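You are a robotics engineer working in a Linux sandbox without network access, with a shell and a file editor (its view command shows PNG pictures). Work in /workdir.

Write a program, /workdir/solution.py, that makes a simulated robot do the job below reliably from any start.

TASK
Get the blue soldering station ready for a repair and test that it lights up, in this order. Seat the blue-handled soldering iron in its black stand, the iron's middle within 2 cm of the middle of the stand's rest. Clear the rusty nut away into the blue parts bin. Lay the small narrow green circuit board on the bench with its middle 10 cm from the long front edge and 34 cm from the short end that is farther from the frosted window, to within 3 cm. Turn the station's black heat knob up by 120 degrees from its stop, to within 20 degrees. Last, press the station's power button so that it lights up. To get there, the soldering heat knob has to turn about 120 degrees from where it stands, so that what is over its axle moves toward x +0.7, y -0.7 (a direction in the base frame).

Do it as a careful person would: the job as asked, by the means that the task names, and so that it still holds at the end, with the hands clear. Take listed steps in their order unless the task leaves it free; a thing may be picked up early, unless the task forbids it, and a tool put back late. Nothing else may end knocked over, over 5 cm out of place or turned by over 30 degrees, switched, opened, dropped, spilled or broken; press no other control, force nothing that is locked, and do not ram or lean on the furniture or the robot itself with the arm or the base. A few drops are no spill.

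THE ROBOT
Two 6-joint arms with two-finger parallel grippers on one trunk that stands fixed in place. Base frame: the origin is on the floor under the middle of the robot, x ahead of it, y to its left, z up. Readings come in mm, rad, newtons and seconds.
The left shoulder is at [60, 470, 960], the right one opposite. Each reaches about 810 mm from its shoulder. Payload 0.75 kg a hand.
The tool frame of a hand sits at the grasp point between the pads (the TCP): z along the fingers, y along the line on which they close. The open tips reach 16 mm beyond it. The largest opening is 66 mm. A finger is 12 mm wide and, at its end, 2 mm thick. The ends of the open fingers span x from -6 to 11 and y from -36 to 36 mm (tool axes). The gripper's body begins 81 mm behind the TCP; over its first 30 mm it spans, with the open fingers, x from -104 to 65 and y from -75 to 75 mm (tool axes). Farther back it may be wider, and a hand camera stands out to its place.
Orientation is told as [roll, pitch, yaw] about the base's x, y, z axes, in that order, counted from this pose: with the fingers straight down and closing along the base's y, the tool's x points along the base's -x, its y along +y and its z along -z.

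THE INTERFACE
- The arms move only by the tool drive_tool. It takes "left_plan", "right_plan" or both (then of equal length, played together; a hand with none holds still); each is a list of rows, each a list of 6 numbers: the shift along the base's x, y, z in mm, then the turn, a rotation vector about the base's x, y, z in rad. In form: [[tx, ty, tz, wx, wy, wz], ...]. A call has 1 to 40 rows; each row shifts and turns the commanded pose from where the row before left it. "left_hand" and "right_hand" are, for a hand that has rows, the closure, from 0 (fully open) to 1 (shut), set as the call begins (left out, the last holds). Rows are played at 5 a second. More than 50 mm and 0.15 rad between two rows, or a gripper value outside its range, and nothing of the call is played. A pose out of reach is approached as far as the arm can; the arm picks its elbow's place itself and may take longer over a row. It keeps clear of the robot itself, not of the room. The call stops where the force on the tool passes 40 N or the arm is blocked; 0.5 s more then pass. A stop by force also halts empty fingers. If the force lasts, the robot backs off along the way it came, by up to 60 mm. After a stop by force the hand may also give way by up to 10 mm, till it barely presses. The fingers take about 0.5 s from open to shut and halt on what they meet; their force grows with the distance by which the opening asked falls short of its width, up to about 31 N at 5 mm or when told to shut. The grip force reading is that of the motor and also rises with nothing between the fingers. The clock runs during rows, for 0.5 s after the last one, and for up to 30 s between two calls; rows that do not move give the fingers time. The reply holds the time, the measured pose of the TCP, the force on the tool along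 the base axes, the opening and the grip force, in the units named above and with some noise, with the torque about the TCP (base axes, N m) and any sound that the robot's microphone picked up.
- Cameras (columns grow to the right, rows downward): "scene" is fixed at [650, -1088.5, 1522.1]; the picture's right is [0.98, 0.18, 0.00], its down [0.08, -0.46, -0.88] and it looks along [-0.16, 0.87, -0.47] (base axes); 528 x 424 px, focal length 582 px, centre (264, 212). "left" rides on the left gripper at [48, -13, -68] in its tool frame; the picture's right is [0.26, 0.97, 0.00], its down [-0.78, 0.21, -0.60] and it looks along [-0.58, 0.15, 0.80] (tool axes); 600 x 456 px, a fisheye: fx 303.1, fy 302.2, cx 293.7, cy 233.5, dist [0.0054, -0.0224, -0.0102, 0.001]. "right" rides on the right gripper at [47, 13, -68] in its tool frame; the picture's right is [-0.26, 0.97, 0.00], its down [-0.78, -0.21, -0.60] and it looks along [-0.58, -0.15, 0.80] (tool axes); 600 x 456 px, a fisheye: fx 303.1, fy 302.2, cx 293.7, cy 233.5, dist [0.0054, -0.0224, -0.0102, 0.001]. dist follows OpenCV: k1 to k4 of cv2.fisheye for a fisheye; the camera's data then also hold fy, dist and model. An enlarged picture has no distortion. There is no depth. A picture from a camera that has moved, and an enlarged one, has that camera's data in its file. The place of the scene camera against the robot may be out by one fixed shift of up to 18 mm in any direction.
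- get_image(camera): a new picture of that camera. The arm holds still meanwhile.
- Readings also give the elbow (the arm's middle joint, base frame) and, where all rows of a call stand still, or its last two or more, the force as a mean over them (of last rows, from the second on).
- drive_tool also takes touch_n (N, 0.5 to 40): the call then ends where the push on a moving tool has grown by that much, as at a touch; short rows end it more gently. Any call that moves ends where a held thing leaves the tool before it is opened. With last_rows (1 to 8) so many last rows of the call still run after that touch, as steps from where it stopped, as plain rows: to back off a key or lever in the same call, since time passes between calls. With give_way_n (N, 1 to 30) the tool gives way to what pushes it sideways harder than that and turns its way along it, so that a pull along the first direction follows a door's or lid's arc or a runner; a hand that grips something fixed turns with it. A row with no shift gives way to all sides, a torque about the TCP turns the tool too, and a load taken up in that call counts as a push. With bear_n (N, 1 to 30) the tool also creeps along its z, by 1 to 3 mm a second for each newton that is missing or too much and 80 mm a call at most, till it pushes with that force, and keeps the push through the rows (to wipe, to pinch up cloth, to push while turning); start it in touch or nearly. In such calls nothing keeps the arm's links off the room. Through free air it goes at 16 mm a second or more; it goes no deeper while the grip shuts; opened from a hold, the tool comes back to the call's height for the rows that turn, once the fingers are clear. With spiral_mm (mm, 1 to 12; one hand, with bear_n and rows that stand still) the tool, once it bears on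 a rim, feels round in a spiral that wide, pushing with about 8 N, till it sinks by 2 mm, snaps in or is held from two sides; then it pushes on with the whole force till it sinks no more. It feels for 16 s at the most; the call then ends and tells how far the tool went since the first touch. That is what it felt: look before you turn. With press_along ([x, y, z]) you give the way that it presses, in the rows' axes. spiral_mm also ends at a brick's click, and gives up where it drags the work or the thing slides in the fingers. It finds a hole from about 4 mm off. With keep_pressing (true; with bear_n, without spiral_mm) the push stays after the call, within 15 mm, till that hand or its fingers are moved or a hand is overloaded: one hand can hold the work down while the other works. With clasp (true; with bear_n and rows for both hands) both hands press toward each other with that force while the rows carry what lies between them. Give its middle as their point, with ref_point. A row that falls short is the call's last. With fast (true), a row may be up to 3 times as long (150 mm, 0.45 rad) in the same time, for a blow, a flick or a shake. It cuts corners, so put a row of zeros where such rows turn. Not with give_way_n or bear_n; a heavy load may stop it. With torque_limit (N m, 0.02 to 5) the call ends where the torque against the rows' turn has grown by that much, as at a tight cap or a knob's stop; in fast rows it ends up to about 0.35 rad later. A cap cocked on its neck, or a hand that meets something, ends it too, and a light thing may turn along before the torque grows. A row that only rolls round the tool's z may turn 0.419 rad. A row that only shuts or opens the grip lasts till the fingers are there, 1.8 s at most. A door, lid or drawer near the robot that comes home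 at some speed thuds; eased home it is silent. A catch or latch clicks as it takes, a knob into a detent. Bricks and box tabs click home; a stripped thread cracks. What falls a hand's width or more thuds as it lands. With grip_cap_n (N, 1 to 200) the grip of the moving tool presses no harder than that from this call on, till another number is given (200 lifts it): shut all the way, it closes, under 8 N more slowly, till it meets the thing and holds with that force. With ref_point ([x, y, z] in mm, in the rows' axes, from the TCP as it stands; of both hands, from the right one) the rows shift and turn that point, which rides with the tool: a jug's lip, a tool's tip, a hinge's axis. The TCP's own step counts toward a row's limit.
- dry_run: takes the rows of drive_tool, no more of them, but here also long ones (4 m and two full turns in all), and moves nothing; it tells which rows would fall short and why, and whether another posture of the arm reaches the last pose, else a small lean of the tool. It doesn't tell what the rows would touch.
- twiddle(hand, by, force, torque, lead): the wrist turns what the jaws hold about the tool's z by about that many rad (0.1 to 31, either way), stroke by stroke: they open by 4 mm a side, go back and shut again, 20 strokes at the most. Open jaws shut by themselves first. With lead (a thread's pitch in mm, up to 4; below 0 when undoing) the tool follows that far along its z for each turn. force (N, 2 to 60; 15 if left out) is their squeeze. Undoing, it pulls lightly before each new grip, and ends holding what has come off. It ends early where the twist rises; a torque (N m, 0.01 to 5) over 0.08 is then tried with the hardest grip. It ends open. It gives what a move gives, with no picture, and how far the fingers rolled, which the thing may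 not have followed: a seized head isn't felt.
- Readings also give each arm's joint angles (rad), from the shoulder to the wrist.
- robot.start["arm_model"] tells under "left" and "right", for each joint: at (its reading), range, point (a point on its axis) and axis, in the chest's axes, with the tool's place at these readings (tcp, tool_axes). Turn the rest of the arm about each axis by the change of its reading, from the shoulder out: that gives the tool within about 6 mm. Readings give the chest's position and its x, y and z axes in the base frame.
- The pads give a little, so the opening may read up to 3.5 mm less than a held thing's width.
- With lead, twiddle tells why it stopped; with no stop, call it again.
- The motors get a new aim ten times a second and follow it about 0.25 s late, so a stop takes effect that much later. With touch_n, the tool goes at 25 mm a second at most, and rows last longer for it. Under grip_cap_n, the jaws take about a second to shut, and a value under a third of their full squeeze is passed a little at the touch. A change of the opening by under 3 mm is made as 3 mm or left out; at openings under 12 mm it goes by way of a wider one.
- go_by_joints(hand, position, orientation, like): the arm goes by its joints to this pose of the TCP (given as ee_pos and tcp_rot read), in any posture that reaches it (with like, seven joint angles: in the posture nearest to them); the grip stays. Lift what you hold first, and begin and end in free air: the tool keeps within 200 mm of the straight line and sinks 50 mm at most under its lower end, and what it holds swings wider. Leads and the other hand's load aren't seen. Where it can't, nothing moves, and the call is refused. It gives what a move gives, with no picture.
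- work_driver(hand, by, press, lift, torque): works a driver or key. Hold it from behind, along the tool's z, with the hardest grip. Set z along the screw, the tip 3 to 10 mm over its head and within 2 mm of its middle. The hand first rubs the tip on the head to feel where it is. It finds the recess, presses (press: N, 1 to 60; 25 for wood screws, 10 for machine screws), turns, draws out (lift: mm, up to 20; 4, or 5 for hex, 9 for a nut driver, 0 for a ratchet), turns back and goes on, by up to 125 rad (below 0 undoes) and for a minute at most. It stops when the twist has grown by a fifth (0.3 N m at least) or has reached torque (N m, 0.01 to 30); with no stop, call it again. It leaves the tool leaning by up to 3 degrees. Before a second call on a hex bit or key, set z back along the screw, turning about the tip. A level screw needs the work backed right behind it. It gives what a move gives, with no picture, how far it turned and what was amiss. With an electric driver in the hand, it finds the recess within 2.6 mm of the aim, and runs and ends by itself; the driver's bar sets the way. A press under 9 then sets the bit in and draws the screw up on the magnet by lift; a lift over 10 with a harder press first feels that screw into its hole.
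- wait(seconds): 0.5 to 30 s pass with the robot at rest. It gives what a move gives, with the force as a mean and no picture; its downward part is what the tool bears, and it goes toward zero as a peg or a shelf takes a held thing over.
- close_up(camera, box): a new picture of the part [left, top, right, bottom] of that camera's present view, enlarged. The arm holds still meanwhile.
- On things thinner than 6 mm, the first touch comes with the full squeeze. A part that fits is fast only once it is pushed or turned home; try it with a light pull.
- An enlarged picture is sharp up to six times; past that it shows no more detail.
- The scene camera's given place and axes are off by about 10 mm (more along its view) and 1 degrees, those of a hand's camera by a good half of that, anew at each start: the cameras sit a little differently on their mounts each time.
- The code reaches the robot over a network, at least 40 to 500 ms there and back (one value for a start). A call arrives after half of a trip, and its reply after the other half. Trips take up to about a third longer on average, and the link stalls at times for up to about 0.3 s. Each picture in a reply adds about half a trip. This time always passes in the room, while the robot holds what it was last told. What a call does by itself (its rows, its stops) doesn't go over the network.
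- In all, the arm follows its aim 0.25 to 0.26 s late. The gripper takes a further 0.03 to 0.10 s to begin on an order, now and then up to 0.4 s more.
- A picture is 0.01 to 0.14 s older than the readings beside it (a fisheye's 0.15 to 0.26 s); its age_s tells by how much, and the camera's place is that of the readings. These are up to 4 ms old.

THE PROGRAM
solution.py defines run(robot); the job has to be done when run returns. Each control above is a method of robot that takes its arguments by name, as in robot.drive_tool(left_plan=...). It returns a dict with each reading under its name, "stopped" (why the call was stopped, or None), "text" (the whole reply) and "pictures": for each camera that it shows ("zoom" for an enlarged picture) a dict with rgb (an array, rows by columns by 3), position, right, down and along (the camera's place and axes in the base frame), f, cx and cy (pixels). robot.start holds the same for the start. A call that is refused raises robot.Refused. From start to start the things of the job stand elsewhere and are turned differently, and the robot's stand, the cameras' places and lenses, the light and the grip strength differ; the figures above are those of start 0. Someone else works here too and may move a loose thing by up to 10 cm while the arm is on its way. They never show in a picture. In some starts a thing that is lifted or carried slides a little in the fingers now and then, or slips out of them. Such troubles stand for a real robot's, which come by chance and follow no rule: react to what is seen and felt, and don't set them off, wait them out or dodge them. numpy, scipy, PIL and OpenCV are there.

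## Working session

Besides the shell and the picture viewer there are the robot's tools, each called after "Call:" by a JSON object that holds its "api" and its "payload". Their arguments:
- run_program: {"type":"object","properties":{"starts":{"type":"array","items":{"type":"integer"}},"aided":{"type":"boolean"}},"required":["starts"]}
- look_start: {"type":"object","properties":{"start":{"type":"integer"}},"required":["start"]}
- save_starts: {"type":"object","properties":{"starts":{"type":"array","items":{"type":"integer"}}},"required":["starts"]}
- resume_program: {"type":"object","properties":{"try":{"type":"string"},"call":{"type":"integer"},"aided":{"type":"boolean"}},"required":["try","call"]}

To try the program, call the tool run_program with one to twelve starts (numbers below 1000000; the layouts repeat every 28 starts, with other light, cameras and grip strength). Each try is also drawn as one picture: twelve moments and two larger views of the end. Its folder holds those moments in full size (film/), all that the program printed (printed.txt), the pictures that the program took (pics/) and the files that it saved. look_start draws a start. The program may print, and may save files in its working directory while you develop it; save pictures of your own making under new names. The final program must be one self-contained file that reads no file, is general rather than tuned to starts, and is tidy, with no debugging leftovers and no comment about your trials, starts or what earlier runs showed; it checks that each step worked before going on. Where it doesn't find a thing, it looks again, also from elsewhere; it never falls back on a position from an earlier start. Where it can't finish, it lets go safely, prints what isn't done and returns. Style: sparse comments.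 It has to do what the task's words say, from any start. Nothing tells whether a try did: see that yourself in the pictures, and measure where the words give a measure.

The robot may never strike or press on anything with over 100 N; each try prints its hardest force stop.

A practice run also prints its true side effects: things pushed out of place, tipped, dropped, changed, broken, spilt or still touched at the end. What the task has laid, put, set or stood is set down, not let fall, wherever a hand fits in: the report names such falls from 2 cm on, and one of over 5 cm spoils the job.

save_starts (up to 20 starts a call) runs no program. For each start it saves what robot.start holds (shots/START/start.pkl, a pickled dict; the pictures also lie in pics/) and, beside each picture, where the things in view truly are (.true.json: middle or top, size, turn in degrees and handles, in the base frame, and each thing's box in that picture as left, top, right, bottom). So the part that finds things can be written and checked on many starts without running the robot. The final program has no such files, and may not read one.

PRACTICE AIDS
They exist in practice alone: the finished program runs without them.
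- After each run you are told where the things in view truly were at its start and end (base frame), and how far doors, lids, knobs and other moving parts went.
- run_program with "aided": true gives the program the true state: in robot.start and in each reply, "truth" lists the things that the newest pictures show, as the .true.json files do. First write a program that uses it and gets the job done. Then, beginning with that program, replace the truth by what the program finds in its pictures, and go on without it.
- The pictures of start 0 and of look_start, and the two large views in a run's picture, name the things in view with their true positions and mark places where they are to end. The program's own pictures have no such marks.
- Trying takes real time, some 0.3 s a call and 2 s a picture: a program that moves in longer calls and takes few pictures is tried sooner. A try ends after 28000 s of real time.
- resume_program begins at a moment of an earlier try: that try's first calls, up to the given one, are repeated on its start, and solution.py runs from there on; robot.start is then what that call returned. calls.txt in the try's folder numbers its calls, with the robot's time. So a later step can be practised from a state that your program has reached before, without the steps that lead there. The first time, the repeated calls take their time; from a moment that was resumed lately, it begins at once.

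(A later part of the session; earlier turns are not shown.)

```bash
cd /workdir; sed -n 1,330p src/f_job.py
```

```text
# ---------------------------------------------------------------- the job

# Seated, the handle lies in the rear V and the shaft in the front one: the iron's middle from the rest's, and its dip.
SEAT, DIP = np.array([3.0, 0, 5]), np.radians(6)
WIDTHS = {IRON: (13, 25), STAND: (0.3, 9), NUT: (14, 29), BOARD: (13, 23)}
BOARD_PLACE = (340, 100)
KNOB, BUTTON = np.array([-16.4, -26, 0]), np.array([-4.8, 34, 0])
# The pointer's angle from straight up, clockwise, when the knob is at its stop.
STOP, HEAT = np.radians(-120), np.radians(120)


def lean(R):
    return (np.degrees(np.arccos(min(1, -R[2, 2]))) / 15) ** 2


def grip_ways(point, R, gaps, reach, floor):
    """Ways to straddle a point: with the tips past it by a depth in reach, and by floor or more over the bench."""
    for extra, gap in gaps:
        drop = max(-(R[2] @ [x, y, 0]) for x in (-5, 5) for y in (-gap / 2 - 1, gap / 2 + 1))
        depth = min(reach[1], (point[2] - TOP - floor - drop) / -R[2, 2])
        if depth >= reach[0]:
            yield Way(extra + lean(R) + (reach[1] - depth) / 2, point - R @ [4.5, 0, 16 - depth], R, gap, -45 * R[:, 2])


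class Job(Workplace):
    def __init__(self, robot):
        super().__init__(robot)
        self.nose = self.home = None

    def poised(self, arm, way):
        """Whether the arm is near the start of the way, and can reach its end."""
        shift, angle = span(arm.pose, way.at(1))
        return shift < 14 and angle < 0.2 and all(arm.solve(*way.at(share)) is not None for share in (0, 0.5, 1))

    def pick(self, arm, shape, plan, dearest=np.inf):
        """Take a thing, looking at it afresh from just above, unless there is no way cheap enough."""
        if shape not in self.things:
            self.hunt(arm, shape)
        for _ in range(8):
            planned = self.things[shape]
            way = plan(planned)
            if way is None or way.cost > dearest:
                return False
            if abs(arm.gap - way.gap) > 3:
                arm.set_gap(way.gap)
            self.approach(arm, way)
            if not self.find(shape, [self.look(arm)]):
                self.hunt(arm, shape)
                if np.linalg.norm(self.things[shape].p - planned.p) > 10:
                    continue
                self.approach(arm, way)
                self.look(arm)
            thing = self.things[shape]
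            way.follow(planned, thing)
            if not self.poised(arm, way):
                continue
            self.straight(arm, way.at(0.4), within=2.5)
            self.straight(arm, way.at(0), step=5, within=4, tries=2)
            arm.set_gap(0)
            p, R = arm.pose
            if WIDTHS[shape][0] < arm.gap < WIDTHS[shape][1]:
                arm.load = Thing(shape, (thing.p - p) @ R + [0, (p - way.p) @ R[:, 1], 0], R.T @ thing.R)
                return True
            self.withdraw(arm, way.gap)
            self.hunt(arm, shape)
        raise Trouble(f"the {NAMES[shape]} could not be gripped")

    def let_go(self, arm, gap):
        if arm.load is not None:
            self.things[arm.load.shape], arm.load = arm.load.held_by(*arm.pose), None
        arm.set_gap(gap)

    def withdraw(self, arm, gap):
        """Open the fingers and draw them back along their length."""
        self.let_go(arm, gap)
        p, R = arm.pose
        self.straight(arm, (p - 45 * R[:, 2], R))

    def overhang(self, thing):
        """By how much a thing comes too near the bench's edges."""
        return max(0, 12 + thing.shape.footprint[2] - ((thing.world(thing.shape.middle) - self.corner) @ self.axes)[:2].min())

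    def slide(self, arm, shape, plan, drawback, lengths, yaws=(0,)):
        """Grip a thing and slide it over the bench to the place with the least drawback."""
        if not self.pick(arm, shape, plan):
            raise Trouble(f"the {NAMES[shape]} cannot be reached")
        (p, R), ways = arm.pose, []
        start = arm.load.held_by(p, R)
        for angle, length, yaw in itertools.product(degrees(0, 340, 20), lengths, yaws):
            moved = Thing(shape, start.p + rz(angle) @ [length, 0, 0], rz(yaw) @ start.R)
            end = moved.p + rz(yaw) @ (p - start.p)
            cost = drawback(moved) + self.overhang(moved) + length / 10 + 10 * abs(yaw)
            ways.append(Way(cost, end, rz(yaw) @ R, 30, (p - end) / 2, (0, 0, -yaw / 2)))
        way = self.best_way(arm, ways)
        if way:
            self.straight(arm, way.at(0), step=6, within=4, tries=2)
        self.withdraw(arm, arm.gap + 18)
        self.hunt(arm, shape)
        self.trace()

    def near_lead(self, thing):
        """By how much a thing that lies on the bench comes too near the lead."""
        X = thing.world(np.outer(np.linspace(*thing.shape.footprint[:2], 9), [1, 0, 0]))
        return 0 if self.lead is None else max(0, 28 - self.lead.query(X)[0].min())

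    def lower(self, arm, way):
        """Go down the way till the load rests."""
        self.straight(arm, way.at(0.45), within=2.5)
        self.straight(arm, way.at(-0.035), step=4, within=3, tries=2)

    def set_down(self, arm, drawback=lambda thing: 0):
        """Put the load, if it is still there, on the free spot nearby that has the least drawback."""
        if self.lost(arm):
            return self.let_go(arm, OPEN)
        (p, R), shape, ways = arm.pose, arm.load.shape, []
        start = arm.load.held_by(p, R)
        for along, deep, yaw in itertools.product(range(30, 420, 25), range(30, 260, 25), (0, -0.5, 0.5)):
            moved = Thing(shape, self.spot(along, deep, shape.height), rz(yaw) @ start.R)
            cost = drawback(moved) + self.overhang(moved) + self.near_lead(moved) + np.linalg.norm(moved.p - start.p) / 12 + 4 * abs(yaw)
            ways.append(Way(cost, moved.p + rz(yaw) @ (p - start.p), rz(yaw) @ R, 36, 30 * UP))
        way = self.best_way(arm, ways) or Way(0, p + (TOP + shape.height - start.p[2]) * UP, R, 36, 30 * UP)
        self.approach(arm, way)
        if not self.lost(arm):
            self.locate(arm, arm.view(arm.snap()))
            self.lower(arm, way)
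        self.withdraw(arm, way.gap)

    def carry(self, arm, target, plan):
        """Bring the load over its place, or else be rid of it. The hand hides the target from there, so it looks from beside it."""
        for _ in range(8):
            load, way = arm.load, plan(arm.load)
            if way is None:
                break
            self.approach(arm, way)
            if self.lost(arm):
                break
            self.look(arm)
            way.allow_for(load, arm.load)
            if target:
                planned = self.things[target]
                self.hunt(arm, target)
                target = target if np.linalg.norm(self.things[target].p - planned.p) > 30 else None
            elif self.poised(arm, way):
                return way
        self.set_down(arm)
        return None

    def lying(self, stand):
        """The stand's axes, turned to the way that the iron is to point."""
        return stand.R @ rz(np.pi * (stand.R[:, 0] @ self.nose < 0))

    def cramp(self, stand):
        """By how much a seated iron and the start of its lead lack room beside the bin and before the station."""
        X = stand.p + np.outer(np.linspace(-105, 115, 23), self.lying(stand)[:, 0])
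        room = [distance_to(self.things[STATION], X, [((-20, -65, -26), (150, 65, 69))])]
        room += [distance_to(self.things[BIN], X, [BIN.bounds])] if BIN in self.things else []
        return max(0, 45 - np.min(room))

    def strayed(self, stand):
        return max(np.linalg.norm(stand.world(X) - self.home.world(X)) for X in (0 * UP, STAND.middle))

    def stand_way(self, stand):
        ways = []
        for plate, flip, pitch, roll in itertools.product((-29, 26), (-1, 1), degrees(-40, 40, 8), degrees(-30, 30, 6)):
            R = stand.R @ ry(roll) @ rz(flip * np.pi / 2) @ ry(pitch) @ DOWN
            for way in grip_ways(stand.world([plate, 0, -5]), R, ((0, 26),), (6, 10), 11):
                way.cost += 12 * abs(roll) + (plate < 0)
                ways.append(way)
        return self.best_way(self.right, ways, skip=(STAND,))

    def seat_way(self, load, misses=degrees(-24, 24, 8)):
        """How to lower an iron that lies so in the hand onto the rest; if it comes in askew, it swings between the pads."""
        arm, stand, ways = self.right, self.things[STAND], []
        for flip, roll, miss in itertools.product((0, np.pi), degrees(-60, 60, 10), misses):
            lying = self.lying(stand) @ rz(flip)
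            R = lying @ ry(DIP + miss) @ rx(roll) @ load.R.T
            if -R[2, 2] > 0.7:
                ways.append(Way(10 * flip + lean(R) + 200 * miss**2, stand.p + lying @ SEAT - R @ load.p, R, 36, 45 * UP))
        held, arm.load = arm.load, load
        way = self.best_way(arm, ways, rests_on=(STAND,))
        arm.load = held
        return way

    def iron_way(self, iron):
        ways, seats = [], [np.inf]
        for flip, pitch, along in itertools.product((0, np.pi), degrees(-36, 36, 12), (-10, -3, -17)):
            rel = ry(pitch) @ rz(flip) @ DOWN
            seat = self.seat_way(Thing(IRON, [4.5, 0, 7] - along * rel[0], rel.T), [0])
            for roll in degrees(-40, 40, 5) if seat else ():
                for way in grip_ways(iron.world([along, 0, 0]), iron.R @ rx(roll) @ rel, ((0, 50), (1, 42), (2.5, 35)), (4, 10), -1):
                    way.cost += seat.cost + abs(along + 10) / 10
                    ways.append(way)
            seats += [seat.cost] if seat else []
        for way in ways:
            way.cost -= min(seats)
        return self.best_way(self.right, ways, skip=(IRON,))

    def drag_way(self, iron):
        """Any grip of the handle, even a shallow one with a finger on the bench."""
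        ways = []
        for flip, pitch, roll, along in itertools.product((0, np.pi), degrees(-36, 36, 12), degrees(-48, 48, 4), (-10, -35, -60, -80)):
            R = iron.R @ rx(roll) @ ry(pitch) @ rz(flip) @ DOWN
            for way in grip_ways(iron.world([along, 0, 0]), R, ((0, 36), (2, 30)), (4, 10), -5):
                way.cost += 10 * abs(roll) + abs(along + 35) / 15
                ways.append(way)
        return self.best_way(self.right, ways, skip=(IRON,))

    def awkward(self, arm, thing):
        """The drawback of a place that is far from the arm's shoulder, near other things or near the board's place."""
        room = [distance_to(other, thing.p) for other in self.things.values() if other.shape is not thing.shape]
        room.append(np.linalg.norm(thing.p - self.spot(*BOARD_PLACE)) - 40)
        return max(0, np.hypot(*(thing.p - SHOULDER[arm.side])[:2]) - 610) / 2.5 + max(0, 60 - min(room)) / 2

    def from_tail(self, thing):
        """How far a thing lies from under the seated iron's tail and the start of its lead."""
        stand = self.things[STAND]
        X = stand.p + np.outer(np.linspace(-150, -40, 12), self.lying(stand)[:, 0])
        return distance_to(thing, X * [1, 1, 0] + thing.p[2] * UP).min()

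    def move_aside(self, shape):
        """Put the nut or the board where the hand that is to take it gets at it freely."""
        taker, plan = (self.left, lambda nut: self.nut_way(nut, self.right)) if shape is NUT else (self.right, self.board_way)
        if self.pick(self.right, shape, plan):
            self.set_down(self.right, lambda thing: self.awkward(taker, thing) + max(0, 60 - self.from_tail(thing)))
            self.hunt(self.right, shape)
            self.trace()

    def look_round(self, arm, point, swings):
        self.views = []
        for swing in swings:
            facing = self.heading((90 if arm is self.right else 0) + swing)
            self.travel(arm, self.vantage(arm, point + rz(facing) @ [0, -2 * swing, 0], facing))
            self.look(arm)
        return self.views

    def iron_offset(self):
        """How far the iron's middle is from that of the rest."""
        self.scan()
        return np.linalg.norm(self.things[IRON].p - self.things[STAND].p)

    def make_room(self):
        arm = self.right
        if STAND not in self.things:
            self.hunt(arm, STAND)
        # Pointing away from the station and the way it lies, the iron bends its lead least.
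        self.nose = self.axes @ [1, -0.8, 0]
        self.nose = self.lying(self.things[STAND])[:, 0]
        self.home = self.things[STAND]
        if np.linalg.norm(self.home.p - 120 * self.nose - self.things[STATION].world([-10, 0, 0])) < 65:
            # Its lead would hang over the controls.
            self.nose = -self.nose
        if self.cramp(self.home) > 27:
            self.slide(arm, STAND, self.stand_way, lambda stand: self.cramp(stand) + 10 * max(0, self.strayed(stand) - 34),
                       (16, 25, 33), degrees(-18, 18, 6))
        for shape in (NUT, BOARD):
            if shape in self.things and self.from_tail(self.things[shape]) < 20:
                self.move_aside(shape)

    def seat_iron(self):
        arm, tipped = self.right, 0
        for attempt in range(9):
            may_drag = attempt < 2 and (IRON not in self.things or np.linalg.norm(self.things[IRON].p - self.things[STAND].p) > 100)
            if not self.pick(arm, IRON, self.iron_way, 40 if may_drag else np.inf):
                self.slide(arm, IRON, self.drag_way, lambda iron: self.awkward(arm, iron), (40, 70, 100))
                continue
            self.lead = None
            if tipped:
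                self.free_lead()
            if way := self.carry(arm, STAND, self.seat_way):
                self.lower(arm, way)
                # With its flange against the front V, the iron's weight is well ahead of the rear one.
                forward = unit(way.R @ arm.load.R[:, 0] * [1, 1, 0]) * (11 if self.strayed(self.things[STAND]) < 38 else 6)
                self.straight(arm, (way.at(-0.035)[0] + forward, way.R), step=2)
                self.withdraw(arm, way.gap)
            offset = self.iron_offset()
            if offset < 17.5 and self.things[IRON].R[2, 0] < 0.08 or offset < 18.5 and tipped > 1:
                return
            tipped += offset < 40
        raise Trouble("the iron does not stay in its stand")

    def keep_iron(self):
        if self.iron_offset() > 19 and self.iron_offset((5, -45)) > 19:
            self.seat_iron()

    def free_lead(self):
        """Hold the iron high, so that its lead comes off whatever it has caught on."""
        arm = self.right
        self.travel(arm, self.vantage(arm, self.spot(230, 90), bearing(-arm.pose[1][:, 0]), 300))

    def nut_way(self, nut, arm=None):
        ways = []
        for flat, skew, pitch, roll in itertools.product(degrees(0, 300, 60), degrees(-15, 15, 15), degrees(-40, 40, 8), degrees(-16, 16, 8)):
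            R = nut.R @ rz(flat + skew) @ rx(roll) @ ry(pitch) @ DOWN
            for way in grip_ways(nut.p, R, ((0, 46), (1, 39), (2.5, 33)), (2, 8), -2):
                way.cost += abs(skew) * 6 + abs(roll) * 8
                ways.append(way)
        return self.best_way(arm or self.left, ways, skip=(NUT,))

    def bin_way(self, load):
        """The hand just fits into the bin with its rail along it, if it leans outward and swings in on the way down."""
        arm, bin_, ways = self.left, self.things[BIN], []
        across = bin_.R[:, 1] * np.sign(bin_.R[:, 1] @ (bin_.p - SHOULDER[arm.side]))
        along = np.cross(UP, across)
        lowest = np.concatenate([load.world(load.shape.corners), box((0, 9.5), (-17, 17), (16, 16))])
        for tilt, roll, (drop, dear) in itertools.product(degrees(0, 42, 6), degrees(-10, 10, 10), ((0, 0), (11, 4), (30, 25))):
            R = rz(bearing(across)) @ rx(roll) @ hand_rot(0, tilt)
            high = TOP + 4 + drop - (lowest @ R[2]).min()
            for out, aside, (swing, drift) in itertools.product(np.arange(-4, 51, 9), (-20, 0, 20), ((0, 0), (0.12, 0), (0.24, 0), (0.24, 15))):
                p = bin_.p + out * across + aside * along - R @ load.p
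                cost = lean(R) / 2 + abs(aside) / 40 + swing + dear
                ways.append(Way(cost, np.array([*p[:2], high]), R, 32, (150 - drop) * UP + drift * across, -swing * along))
        return self.best_way(arm, ways, floor=BIN)

    def park(self, arm):
        """Take the hand up and out of the other's way."""
        self.travel(arm, nearest(arm.side, SHOULDER[arm.side] * [1, 0.9, 1] + [290, 0, 185], hand_rot(0)))

    def wake_left(self):
        """Calibrate the left camera and find its place on the bench's map."""
        arm = self.left
        arm.jump(np.array([350, 250, 1170.0]), hand_rot(-np.pi / 4))
        shots = [arm.snap()]
        for place, swing, high in (((30, 230), 0, 205), ((70, 110), 15, 180), ((110, 170), -25, 190), ((60, 60), 45, 210)):
            arm.follow(arm.glide(arm.q, self.vantage(arm, self.spot(*place), self.heading(swing), high)))
            shots.append(arm.snap())
            if len(shots) > 2 and arm.calibrate(shots):
                views = [view for view in map(arm.view, shots[:0:-1]) if self.locate(arm, view)]
                if len(views) > 1:
```

```bash
cd /workdir; sed -n 330,600p src/f_job.py; cat dev/wrap.py
```

```text
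                if len(views) > 1:
                    self.views += views
                    return
        raise Trouble("the left camera does not know the bench")

    def shows_nut(self, view):
        """Whether a small dark lump that is not blue lies on the bin's floor."""
        X = self.things[BIN].world(np.dstack(np.meshgrid(np.arange(-112, 113), np.arange(-72, 73), [-53])))
        seen, blueness = view.sample(view.seen, X), view.sample(view.blue - view.red, X)
        if seen.sum() < 1500 or np.median(blueness[seen]) < 0.5:
            return False
        lumps = morph(seen & (blueness < 0.55 * np.median(blueness[seen])), cv2.MORPH_OPEN, 9)
        _, label, sizes, _ = cv2.connectedComponentsWithStats(lumps.astype(np.uint8))
        return any(area > 120 and max(width, height) < 60 and np.median(view.sample(view.light, X[label == k])) < -0.7
                   for k, (_, _, width, height, area) in enumerate(sizes))

    def drop_nut(self, arm):
        """Release the held nut on the bin's floor; whether it is then seen there."""
        way, binned = self.carry(arm, BIN, self.bin_way), False
        if way:
            for share in (0.75, 0.45, 0.15):
                self.straight(arm, way.at(share), step=10, within=3)
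            self.straight(arm, way.at(0), step=5, within=3, tries=2)
            self.let_go(arm, way.gap)
            for share in (0.15, 0.45, 0.75, 1):
                self.straight(arm, way.at(share), step=10, within=4)
                binned = binned or self.shows_nut(arm.view(arm.snap()))
        for swing in (60, -60):
            if not binned:
                arm.set_gap(OPEN)
                self.travel(arm, self.vantage(arm, self.things[BIN].p + 30 * self.axes[:, 0], self.heading(swing), 210))
                binned = self.shows_nut(self.look(arm))
        return binned

    def bin_nut(self):
        arm = self.left
        self.park(self.right)
        self.wake_left()
        if not self.find(BIN, self.views):
            self.hunt(arm, BIN)
        for shape in (BOARD, NUT):
            self.find(shape, self.views)
        self.trace()
        for attempt in range(6):
            if not self.pick(arm, NUT, self.nut_way, 35 if attempt < 2 else np.inf):
                self.park(arm)
                self.move_aside(NUT)
                self.park(self.right)
                continue
            if not self.drop_nut(arm):
                self.hunt(arm, NUT)
                if distance_to(self.things[BIN], self.things[NUT].p, [BIN.bounds]) > 0:
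                    continue
            del self.things[NUT]
            return self.park(arm)
        raise Trouble("the nut does not get into the bin")

    def board_way(self, board):
        arm, ways = self.right, []
        for flip, pitch in itertools.product((0, np.pi), degrees(-42, 42, 7)):
            rel = rz(flip) @ ry(pitch) @ DOWN
            lays = [arm.solve(self.spot(*BOARD_PLACE, 10), rz(yaw) @ rel) for yaw in degrees(0, 330, 30)]
            lay = min([strain(q) for q in lays if q is not None], default=60)
            for along, roll in itertools.product((0, -12, 12, -24, 24), degrees(-12, 12, 6)):
                for way in grip_ways(board.world([along, 0, 2.5]), board.R @ rx(roll) @ rel, ((0, 44), (1, 37), (2.5, 31)), (3, 8), -2):
                    way.cost += lay + abs(along) / 10 + abs(roll) * 20
                    ways.append(way)
        return self.best_way(arm, ways, skip=(BOARD,))

    def lay_way(self, load):
        arm, ways = self.right, []
        for yaw, du, dv in itertools.product(degrees(0, 345, 15), (0, -12, 12), (0, -12, 12)):
            R = rz(yaw) @ load.R.T
            p = self.spot(BOARD_PLACE[0] + du, BOARD_PLACE[1] + dv, BOARD.height)
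            cost = np.hypot(du, dv) / 2 + np.linalg.norm(rotvec(R @ arm.pose[1].T)) + self.near_lead(Thing(BOARD, p, rz(yaw)))
            ways.append(Way(cost, p - R @ load.p, R, 34, 30 * UP))
        return self.best_way(arm, ways)

    def lay_board(self):
        arm, goal = self.right, self.spot(*BOARD_PLACE)
        for _ in range(5):
            if not self.pick(arm, BOARD, self.board_way):
                break
            if way := self.carry(arm, None, self.lay_way):
                self.lower(arm, way)
                self.withdraw(arm, way.gap)
            arm.set_gap(OPEN)
            if not self.find(BOARD, self.look_round(arm, goal, (0,))):
                self.hunt(arm, BOARD)
            if np.linalg.norm((self.things[BOARD].p - goal)[:2]) < 21:
                return
        raise Trouble("the circuit board does not get to its place")

    def panel_pose(self, point, rise, side, roll=0.0):
        """The hand with the middle of its tips at a point of the station, coming from above by rise."""
        station = self.things[STATION]
        R = station.R @ rx(roll) @ rz(side) @ hand_rot(0, np.pi / 2 - rise)
        return station.world(point) - R @ [4.5, 0, 16], R

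    def knob_pose(self, rise, roll):
        return self.panel_pose([-3.5 - 5 * np.sin(rise), KNOB[1], 0] + rx(roll) @ [0, 0, -1.5], rise, 0, roll)

    def stroke_way(self, wanted):
        """The rise and the first and last roll of the longest free stroke, up to the wanted turn."""
        arm, best, rolls = self.right, None, degrees(-60, 60, 2.5)
        for rise in degrees(21, 60, 3):
            poses = [self.knob_pose(rise, roll) for roll in rolls]
            path = [arm.solve(*pose) for pose in poses]
            cost = np.full(len(rolls), np.inf)
            for k, q in enumerate(path):
                if q is not None and arm.solve(poses[k][0] - 45 * poses[k][1][:, 2], poses[k][1]) is not None:
                    cost[k] = strain(q) + self.crowding(arm, [q], 34, skip=(STATION,))
            for a, b in itertools.combinations(range(len(rolls)), 2):
                swept = min(rolls[b] - rolls[a], abs(wanted))
                total = cost[a:b + 1].max() + 3 * abs(wanted) / swept
                if total < (best[0] if best else 60):
                    best = total, rise, *(rolls[a], rolls[a] + swept)[::int(np.sign(wanted))]
        if best is None:
            raise Trouble("the knob cannot be reached")
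        way = Way(best[0], *self.knob_pose(*best[1:3]), 34, None)
        way.back, way.stroke = -45 * way.R[:, 2], best[1:]
        return way

    def face_panel(self, arm, way):
        """Go to the start of the way and measure the panel from there. Returns the view, or None if the panel does not fit it."""
        self.approach(arm, way)
        view, station = self.look(arm), self.things[STATION]
        moves = [[*axis, 0, 0, 0] for axis in station.R.T] + [[0, 0, 0, 0, 0, 0.01]]
        panel = fit(Thing(PANEL, station.p, station.R), [view], moves, 4.0)
        if panel.quality > 0.5 and abs(panel.p[2] - TOP - PANEL.height) < 6:
            self.things[STATION] = Thing(STATION, panel.p, panel.R)
            return view
        self.find(STATION, self.look_round(arm, station.world([-70, 0, 0]), (-20, 10)))
        return None

    def pointer(self, view):
        """The angle of the knob's white line from straight up, clockwise; None if it does not show."""
        angles, radii = degrees(-180, 179, 1), np.arange(3, 9, 0.75)
        rays = np.stack([0 * angles, -np.sin(angles), np.cos(angles)], -1)
        px = view.pixel(self.things[STATION].world(KNOB + radii[:, None, None] * rays)).astype(np.float32)
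        line = cv2.remap(view.light, px, None, cv2.INTER_LINEAR).mean(0)
        line = np.convolve(np.tile(line - np.median(line), 3), np.ones(21) / 21, "same")[len(angles):-len(angles)]
        return angles[line.argmax()] if line.max() > 0.4 else None

    def glimpse_way(self, rise, side):
        p, R = self.panel_pose(KNOB, rise, side)
        return self.best_way(self.right, [Way(back / 20, p - back * R[:, 2], R, 34, -5 * R[:, 2]) for back in (30, 50, 70)])

    def read_knob(self, arm, way):
        """The pointer's angle, seen from the start of the way or, where the lead hangs before it, from elsewhere."""
        others = itertools.starmap(self.glimpse_way, ((0.5, 0), (1.1, 0), (0.7, 0.35), (0.7, -0.35)))
        for way in itertools.chain([way], (other for other in others if other and other.cost < 25)):
            view = self.face_panel(arm, way)
            if view and (angle := self.pointer(view)) is not None:
                return angle
        return None

    def turn_knob(self):
        arm, wanted = self.right, HEAT
        arm.set_gap(34)
        for _ in range(14):
            angle = self.read_knob(arm, self.stroke_way(wanted))
            wanted = wanted if angle is None else STOP + HEAT - angle
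            if abs(wanted) < np.radians(8):
                return
            way = self.stroke_way(wanted)
            if not self.poised(arm, way):
                if not self.face_panel(arm, way):
                    continue
                way = self.stroke_way(wanted)
            rise, first, last = way.stroke
            self.straight(arm, way.at(0.5), within=2.5)
            self.straight(arm, way.at(0), step=5, within=2.5, tries=2)
            arm.set_gap(0)
            if 14 < arm.gap < 25:
                rolls = np.linspace(first, last, 2 + int(abs(last - first) / 0.05))[1:]
                arm.follow([nearest(arm.side, *self.knob_pose(rise, roll)) for roll in rolls])
                wanted -= 0.8 * (last - first)
            self.withdraw(arm, 34)
        raise Trouble("the heat knob does not get to its mark")

    def press_way(self):
        arm, ways = self.right, []
        for rise, side, roll in itertools.product(degrees(24, 48, 3), degrees(-20, 20, 10), degrees(-30, 30, 15)):
            p, R = self.panel_pose(BUTTON + [-5 * np.sin(rise), 0, 0] + rx(roll) @ [0, 0, -4], rise, side, roll)
            pushed = arm.solve(p + 10 * self.things[STATION].R[:, 0], R)
            if pushed is not None:
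                ways.append(Way(4 * rise + 6 * abs(side) + abs(roll) + 2 * strain(pushed), p, R, 0, -45 * R[:, 2]))
        way = self.best_way(arm, ways, skip=(STATION,))
        if way is None:
            raise Trouble("the power button cannot be reached")
        return way

    def lit(self, view):
        """Whether red digits glow in the display."""
        X = self.things[STATION].world(box([0], *(np.linspace(low + 3, high - 3, 40) for low, high in DISPLAY)))
        glowing = view.sample((view.red > 0.1) & (view.light > -1) & view.seen, X)
        return glowing.sum() > 0.1 * view.sample(view.seen, X).sum() + 10

    def switch_on(self):
        arm = self.right
        for _ in range(8):
            arm.set_gap(50)
            view = self.face_panel(arm, self.press_way())
            if view is None:
                continue
            if self.lit(view):
                return
            way, inward = self.press_way(), self.things[STATION].R[:, 0]
            arm.set_gap(0)
            self.straight(arm, (way.p - 10 * inward, way.R), within=2)
            clicks = arm.clicks
            # The station slides easily, so the push creeps on only till the button clicks.
            for push in np.arange(-5, 6, 1.5):
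                self.straight(arm, (way.p + push * inward, way.R), step=2, within=3.5 if push < -2 else np.inf, tries=2)
                if arm.clicks > clicks:
                    break
            self.straight(arm, (way.p - 15 * inward, way.R))
        raise Trouble("the station does not light up")

    def clear_off(self, arm):
        """Set down whatever the hand still holds, and take the hand away."""
        if arm.load is not None:
            self.set_down(arm)
        if self.corner is not None:
            self.park(arm)


def run(robot):
    job = Job(robot)
    steps = [("iron in its stand", [job.survey, job.make_room, job.seat_iron]),
             ("nut in the bin", [job.bin_nut, job.keep_iron]),
             ("circuit board in its place", [job.lay_board, job.keep_iron]),
             ("heat knob turned up", [job.turn_knob, job.keep_iron]),
             ("station switched on", [job.switch_on, job.keep_iron])]
    try:
        while steps:
            for action in steps[0][1]:
                action()
            steps.pop(0)
    except (Trouble, robot.Refused) as trouble:
        print(f"Stopped: {trouble}. Not done: {', '.join(name for name, _ in steps)}.")
    for arm in (job.left, job.right):
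        try:
            job.clear_off(arm)
        except (Trouble, robot.Refused) as trouble:
            print(f"The {arm.side} hand is not clear: {trouble}.")


# ===== practice wrapper (not part of the final program)
import pickle as _pk, time as _time, traceback as _tb
np.set_printoptions(precision=1, suppress=True, linewidth=200)
_WATCH=('soldering iron','iron stand','rusty nut','green circuit board')
class _Proxy:
    def __init__(s, robot): s.r=robot; s.start=robot.start; s.Refused=robot.Refused; s.log=[('start',{},s.strip(robot.start))]
    def strip(s,o):
        o=dict(o); o['pictures']={k:{a:b for a,b in p.items() if a!='rgb'} for k,p in o.get('pictures',{}).items()}; return o
    def __getattr__(s,name):
        def call(**k):
            try: o=getattr(s.r,name)(**k)
            except s.Refused as e:
                s.log.append((name,k,{'refused':str(e)})); print('REFUSED',name,e); raise
            s.log.append((name,k,s.strip(o)))
            if 'truth' in o and name=='get_image': print(len(s.log)-1,'TRUTH',*[f"{t['name'][-12:]} {t.get('centre') or t.get('top')} {t.get('yaw','')} {t.get('foot_top_z','')}" for t in o['truth'] if t['name'] in _WATCH])
            if o.get('stopped'): print(len(s.log)-1,'STOP',o['stopped'][:200],[o.get(h+'_force') for h in ('left','right')])
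            return o
        return call
_P=[None]
def _n(): return len(_P[0].log)-1
def _hook(cls,name,after,before=lambda *a,**k:None):
    f=getattr(cls,name)
    def g(*a,**k):
        b=before(*a,**k); r=f(*a,**k); after(r,b,*a,**k); return r
    setattr(cls,name,g)
_hook(Workplace,'locate',lambda r,b,s,arm,view:print(_n(),'locate',arm.side,r,'jump',arm.pose[0]-b[0],np.degrees(rotvec(arm.pose[1]@b[1].T))),lambda s,arm,view:arm.pose)
def _f(r,b,s,shape,*a):
    t=s.things.get(shape)
    print(_n(),'find',NAMES[shape],r,*(((t.p-s.corner)@s.axes,'yaw %.0f q %.2f seen %.2f'%(np.degrees(np.arctan2(t.R[1,0],t.R[0,0]))+45,t.quality,t.seen),'moved',None if b is None else (t.p-b.p)@s.axes) if t else ()))
_hook(Workplace,'find',_f,lambda s,shape,*a:s.things.get(shape))
def _fo(r,b,s,path,*a,**k):
    print(_n(),'  move',s.side,len(path),'calls',_n()-b,'at',s.pose[0].round(),'err',s.pose[0]-fk(s.side,path[-1])[0],'F',np.round(_P[0].log[-1][2].get(s.side+'_force',0)),'gap %.1f'%s.gap,r or '')
_hook(Arm,'follow',_fo,lambda *a,**k:_n())
_hook(Arm,'set_gap',lambda r,b,s,gap,**k:print(_n(),'  gap',gap,'->',s.gap,s.squeeze))
def _st(r,b,s,arm,*poses,**k): pass
def _way(name):
    def a(w,b,s,*x,**k):
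        if w and not _depth: print(_n(),name,'cost %.1f gap %d'%(w.cost,w.gap),'z',w.R[:,2]@s.axes*10,'x',w.R[:,0]@s.axes*10)
    f=getattr(Job,name)
    def g(s,*x,**k):
        _depth.append(1)
        try: w=f(s,*x,**k)
        finally: _depth.pop()
        a(w,None,s); return w
    setattr(Job,name,g)
_depth=[]
for _name in [n for n in vars(Job) if n.endswith('_way')]: _way(_name)
_hook(Job,'iron_offset',lambda r,b,s,*a:print(_n(),'iron_offset',(s.things[IRON].p-s.things[STAND].p)@s.things[STAND].R,'strayed %.0f'%s.strayed(s.things[STAND]),s.things.get(IRON) and ('q %.2f'%s.things[IRON].quality,'dir',s.things[IRON].R[:,0]@s.things[STAND].R*10)))
_hook(Workplace,'check_load',lambda r,b,s,arm,view:print(_n(),'load',NAMES[b.shape],'was',b.p,'now',arm.load.p,'turn',np.degrees(rotvec(arm.load.R@b.R.T)),'q %.2f'%arm.load.quality,'KEPT' if arm.load is b else ''),lambda s,arm,view:arm.load)
_hook(Job,'pointer',lambda r,b,s,*a:print(_n(),'pointer',r and np.degrees(r)))
_hook(Job,'lit',lambda r,b,s,*a:print(_n(),'lit',r))
_run=run
def run(robot):
    p=_P[0]=_Proxy(robot); t=_time.time()
    try: _run(p)
    except Exception: print(_tb.format_exc())
    print('calls',len(p.log),'real',round(_time.time()-t),'cpu',round(_time.process_time()))
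    _pk.dump(p.log,open('log.pkl','wb'))
_hook(Job,'shows_nut',lambda r,b,s,*a:print(_n(),'shows_nut',r))
for _name in ('make_room','seat_iron','bin_nut','lay_board','turn_knob','switch_on','keep_iron','slide','hunt','set_down','move_aside','free_lead'):
    _hook(Job if hasattr(Job,_name) else Workplace,_name,lambda *a,**k:None,lambda *a,_name=_name,**k:print(_n(),'#####',_name,*[NAMES[x] for x in a if isinstance(x,Shape)]))
```

```bash
cd /workdir; cat dev/lead_new.py dev/lead2.py dev/lead3.py dev/sets.py dev/collect.py dev/ov.py dev/ed.py dev/t.sh dev/seq.py dev/pics.py; ls dev/sets; ls runs | tr '\n' ' '
```

```text
def lead_marks(view, things):
    """For each pixel, the angle to the nearest thin dark line, and that to anything dark or hidden."""
    bright = np.where(view.seen, view.light + np.maximum(view.blue, 0), -3).astype(np.float32)
    around = cv2.morphologyEx(bright, cv2.MORPH_CLOSE, cv2.getStructuringElement(cv2.MORPH_ELLIPSE, (21, 21)))
    thin = (bright < around - 0.4) & (bright < -0.45) & view.seen & ~view.colours["green"] & ~view.colours["brown"]
    thin &= ~outline(view, [thing for thing in things if thing.shape in (STAND, NUT)])
    return [cv2.distanceTransform((~mask).astype(np.uint8), cv2.DIST_L2, 3) / view.camera.f[0] for mask in (thin, thin | (bright < -0.7))]


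def trace_lead(views, corner, axes, things):
    """Points that look like a thin dark line from several places, and like nothing else from any."""
    grid = np.stack(np.meshgrid(np.arange(-60, 420, 4.0), np.arange(-80, 420, 4.0), np.arange(2, 165, 4.0)), -1)
    X = (corner + grid.reshape(-1, 3) @ axes.T).astype(np.float32)
    marks = [lead_marks(view, things) for view in views]
    for view, (_, blocked) in zip(views, marks):
        X = X[view.sample(blocked * view.wood, X) * np.linalg.norm(X - view.p, axis=1) < 3.5]
    X = X[np.min([distance_to(thing, X) for thing in things], 0) > 2]
    votes, sight = np.zeros(len(X)), np.zeros(X.shape)
    for view, (thin, blocked) in zip(views, marks):
        shown = ~np.any([hidden_by(thing, view.p, X) for thing in things], 0)
        reach = np.linalg.norm(X - view.p, axis=1)
        hit = view.sample(1 - thin, X) > 1 - 1.5 / reach
        votes += hit - 100.0 * (shown & (view.sample(blocked, X) * reach > 3.5))
        sight += hit[:, None] * (X - view.p) / reach[:, None]
    X = X[(votes >= 2) & (np.linalg.norm(sight, axis=1) < 0.985 * votes)]
    if not len(X):
        return X
    _, label = connected_components(cKDTree(X).sparse_distance_matrix(cKDTree(X), 11), directed=False)
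    long = [k for k in np.unique(label) if np.linalg.norm(np.ptp(X[label == k], axis=0)) > 30]
    return X[np.isin(label, long)]
exec(open('/workdir/dev/lead1.py').read().split("if __name__")[0])
if os.path.exists('/workdir/dev/lead_new.py') and not os.environ.get('OLD'): exec(open('/workdir/dev/lead_new.py').read())
ims=[]
for i in sys.argv[1:]:
    S=Set(f'020_start{i}'); ks=S.keys[-6:]; V=[S.view(k) for k in ks]; T=S.things(ks[-1]); t=time.time()
    X=trace_lead(V,S.corner,S.axes,list(T.values())); print(i,ks,len(X),round(time.time()-t,1))
    ims+=[V[2].image[...,::-1],plan(S,T,X,i)]
mont.mont(ims,6 if len(ims)>12 else 4,'/workdir/dev/a.png',0.55 if len(ims)>12 else .72)
exec(open('/workdir/dev/lead1.py').read().split("if __name__")[0]); exec(open('/workdir/dev/lead_new.py').read())
ims=[]
for i in sys.argv[1:]:
    S=Set(f'020_start{i}'); ks=S.keys[-6:]; V=[S.view(k) for k in ks]; T=S.things(ks[-1])
    for v in V:
        a,b=lead_marks(v,list(T.values())); im=v.image[...,::-1].copy(); im[b==0]=(im[b==0]*.5+[0,70,0]).astype(np.uint8); im[a==0]=(0,0,255); ims.append(im)
mont.mont(ims,4 if len(ims)>6 else 3,'/workdir/dev/a.png',.7)
import sys,glob,pickle,os,copy; sys.path.insert(0,'/workdir/dev')
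import numpy as np,cv2,mont
exec(''.join(open(f).read() for f in sorted(glob.glob('/workdir/src/*.py'))))
exec('def overlay'+open('/workdir/dev/prep.py').read().split('def overlay')[1])
np.set_printoptions(precision=1,suppress=True,linewidth=200)
class Set:
    def __init__(s,run):
        s.run=run; s.D=pickle.load(open(f'/workdir/dev/sets/{run}.pkl','rb')); s.corner,s.axes=s.D['corner'],s.D['axes']; s.cams={}
        for side,d in s.D['cams'].items():
            c=Camera.__new__(Camera); vars(c).update(d); s.cams[side]=c
        s.keys=sorted(s.D['views'])
    def view(s,k):
        d=s.D['views'][k]; return View(d['side'],s.cams[d['side']],d['image'],d['q'],d['gap'],d['offset'])
    def things(s,k): return {globals()[n]:Thing(globals()[n],p,R) for n,(p,R) in s.D['views'][k]['things'].items()}
    def truth(s,k,name):
        return next((t for t in s.D['views'][k]['truth'] or [] if t['name']==name),None)
def sets(*pats):
    for p in pats or ['*']:
        for f in sorted(glob.glob(f'/workdir/dev/sets/{p}.pkl')): yield Set(os.path.basename(f)[:-4])
"""collect.py RUN... : stores light copies of the views of runs, with the believed things and the truth, in dev/sets/RUN.pkl"""
import sys,os,pickle,glob; sys.path.insert(0,'/workdir/dev')
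import numpy as np
from replay import replay
def one(run):
    out=f'/workdir/dev/sets/{run}.pkl'
    if os.path.exists(out): return
    try: N,job,views,snaps,L=replay(run)
    except Exception as e: print(run,'failed',repr(e)); return
    names={v:k for k,v in N.items() if isinstance(v,N['Shape'])}
    D=dict(corner=job.corner,axes=job.axes,cams={a.side:dict(vars(a.camera)) for a in (job.left,job.right)},views={})
    for k,v in views.items():
        th=snaps[max(k,min(i for i in snaps if len(snaps[i][0])>1))][0] if k in snaps else {}
        D['views'][k]=dict(side=v.side,image=v.image,q=v.q,gap=v.gap,offset=v.offset,things={names[s]:(t.p,t.R) for s,t in th.items()},truth=L[k][2].get('truth'))
    pickle.dump(D,open(out,'wb')); print(run,len(views))
if __name__=='__main__':
    os.makedirs('/workdir/dev/sets',exist_ok=True)
    runs=[os.path.basename(d) for a in sys.argv[1:] for d in glob.glob('/workdir/runs/'+a)]
    for r in runs: one(r)
"""ov.py MARK K RUN... : the K-th picture after the first trace line that holds MARK (negative: before it)"""
import sys,glob,os; sys.path.insert(0,'/workdir/dev')
from pics import pics
import mont
mark,k=sys.argv[1],int(sys.argv[2]); ims=[];lab=[]
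for r in [os.path.basename(d) for a in sys.argv[3:] for d in sorted(glob.glob('/workdir/runs/'+a.replace(':','_start')),key=lambda d:int(d.split('start')[1]))]:
    P,_=pics(r); n=[int(l.split()[0]) for l in open(f'/workdir/runs/{r}/trace.txt') if mark in l and l.split()[0].isdigit()]
    if not n: continue
    ks=[i for i in sorted(P) if i>n[0]] if k>=0 else [i for i in sorted(P) if i<=n[0]]
    ims.append(P[ks[k]]); lab.append(f"{r.split('start')[1]}:{ks[k]}")
mont.mont(ims,4 if len(ims)<13 else 5,'/workdir/dev/a.png',0.7 if len(ims)<13 else 0.62,lab)
def sub(f,a,b,n=1):
    f='/workdir/src/'+f if '/' not in f else f
    s=open(f).read(); assert s.count(a)>=1,(f,a); open(f,'w').write(s.replace(a,b,n))
def between(f,a,b,new):
    f='/workdir/src/'+f if '/' not in f else f
    s=open(f).read(); i=s.index(a); j=s.index(b,i+1) if b else len(s); open(f,'w').write(s[:i]+new+s[j:])
#!/bin/bash
# t.sh RUN FROM TO [exclude]: trace with repeated TRUTH lines left out and only changed things shown
/workdir/dev/tr.sh $1 $2 $3 "${4:-move|locate|gap }" | python3 -c "
import sys,re
last={}
for l in sys.stdin:
    if ' TRUTH ' in l:
        o=[]
        for n,v in re.findall(r'(iron|stand|nut|board) (\[[^\]]*\] *-?\d*)',l):
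            if last.get(n)!=v: o.append(n+' '+v)
            last[n]=v
        if o: print(l.split()[0],'T',*o)
    else: print(l.rstrip().replace('array','').replace('True','T'))
"
import sys,glob,re,pickle,numpy as np
for d in [d for a in sys.argv[1:] for d in sorted(glob.glob(f'/workdir/runs/{a}'),key=lambda d:(d.split('_')[0],int(d.split('start')[1])))]:
    out=[];T={}
    for l in open(d+'/trace.txt'):
        if 'TRUTH' in l:
            for n,v,y in re.findall(r'(iron|stand) \[([^\]]*)\] (-?[\d.]+)',l.replace('iron stand','stand')): T[n]=(np.array(eval(v)),float(y))
        m=re.search(r'##### (free_lead|bin_nut|lay_board|turn_knob|switch_on|slide iron|set_down|seat_iron)',l)
        if m: out.append({'free_lead':'FL','bin_nut':'|N','lay_board':'|B','turn_knob':'|K','switch_on':'|S','slide iron':'drag','set_down':'sd','seat_iron':'|I'}[m[1]])
        if 'iron_offset' in l:
            m=re.search(r'iron_offset \[([^\]]*)\]',l); b=np.linalg.norm([float(x) for x in m[1].split()]) if m else -1
            if len(T)==2:
                o=T['iron'][0]-T['stand'][0]; yaw=(T['iron'][1]-T['stand'][1])%180-90
                out.append(f'{np.linalg.norm(o):.0f}({b:.0f})z{o[2]:.0f}'+(f'y{yaw:.0f}' if abs(yaw)>5 else ''))
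            else: out.append(f'({b:.0f})')
    print(d.split('/')[-1].replace('start',''),*out)
import sys,glob,pickle,os; sys.path.insert(0,'/workdir/dev')
import mont
def pics(run):
    L=pickle.load(open(f'/workdir/runs/{run}/log.pkl','rb')); fs=sorted(f for f in glob.glob(f'/workdir/runs/{run}/pics/*.png') if '/000' not in f)
    return dict(zip([i for i,l in enumerate(L) if i and l[2].get('pictures')],fs)),L
if __name__=='__main__':
    ims=[];lab=[]
    for a in sys.argv[1:]:
        if '_' in a: P,_=pics(a); r=a.split('start')[1]
        else: k=int(a); k=sorted(P)[k] if k<0 else k; ims.append(P[k]); lab.append(f'{r}:{k}')
    mont.mont(ims,min(len(ims),3) if len(ims)<7 else 4,'/workdir/dev/a.png',float(os.environ.get('SC',0.85 if len(ims)<7 else 0.7)),lab)
013_start11.pkl
013_start26.pkl
013_start4.pkl
014_start0.pkl
014_start11.pkl
014_start4.pkl
017_start0.pkl
017_start10.pkl
017_start11.pkl
017_start15.pkl
017_start17.pkl
017_start2.pkl
017_start20.pkl
017_start21.pkl
017_start27.pkl
017_start3.pkl
017_start8.pkl
018_start16.pkl
018_start6.pkl
019_start1.pkl
019_start13.pkl
019_start23.pkl
019_start25.pkl
019_start26.pkl
019_start4.pkl
019_start5.pkl
019_start9.pkl
020_start11.pkl
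020_start13.pkl
020_start16.pkl
020_start17.pkl
020_start18.pkl
020_start21.pkl
020_start23.pkl
020_start26.pkl
020_start4.pkl
020_start5.pkl
020_start6.pkl
020_start9.pkl
002_start1 004_start0 005_start0 006_start0 007_start0 008_start2 008_start8 009_start10 009_start13 009_start15 009_start16 009_start17 009_start19 009_start22 009_start24 009_start26 009_start4 009_start6 009_start7 010_start0 010_start4 011_start0 011_start4 012_start0 012_start4 013_start11 013_start26 013_start4 013_start7 014_start0 014_start11 014_start4 014_start7 015_start1 015_start11 015_start12 015_start16 015_start19 015_start2 015_start20 015_start23 015_start3 015_start5 015_start7 015_start8 016_start0 016_start13 016_start18 016_start23 016_start3 016_start8 017_start0 017_start10 017_start11 017_start15 017_start16 017_start17 017_start2 017_start20 017_start21 017_start27 017_start3 017_start8 018_start11 018_start16 018_start17 018_start18 018_start19 018_start2 018_start21 018_start22 018_start24 018_start27 018_start6 018_start8 019_start1 019_start12 019_start13 019_start14 019_start23 019_start25 019_start26 019_start4 019_start5 019_start7 019_start9 020_start11 020_start13 020_start16 020_start17 020_start18 020_start21 020_start23 020_start26 020_start4 020_start5 020_start6 020_start9 
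```

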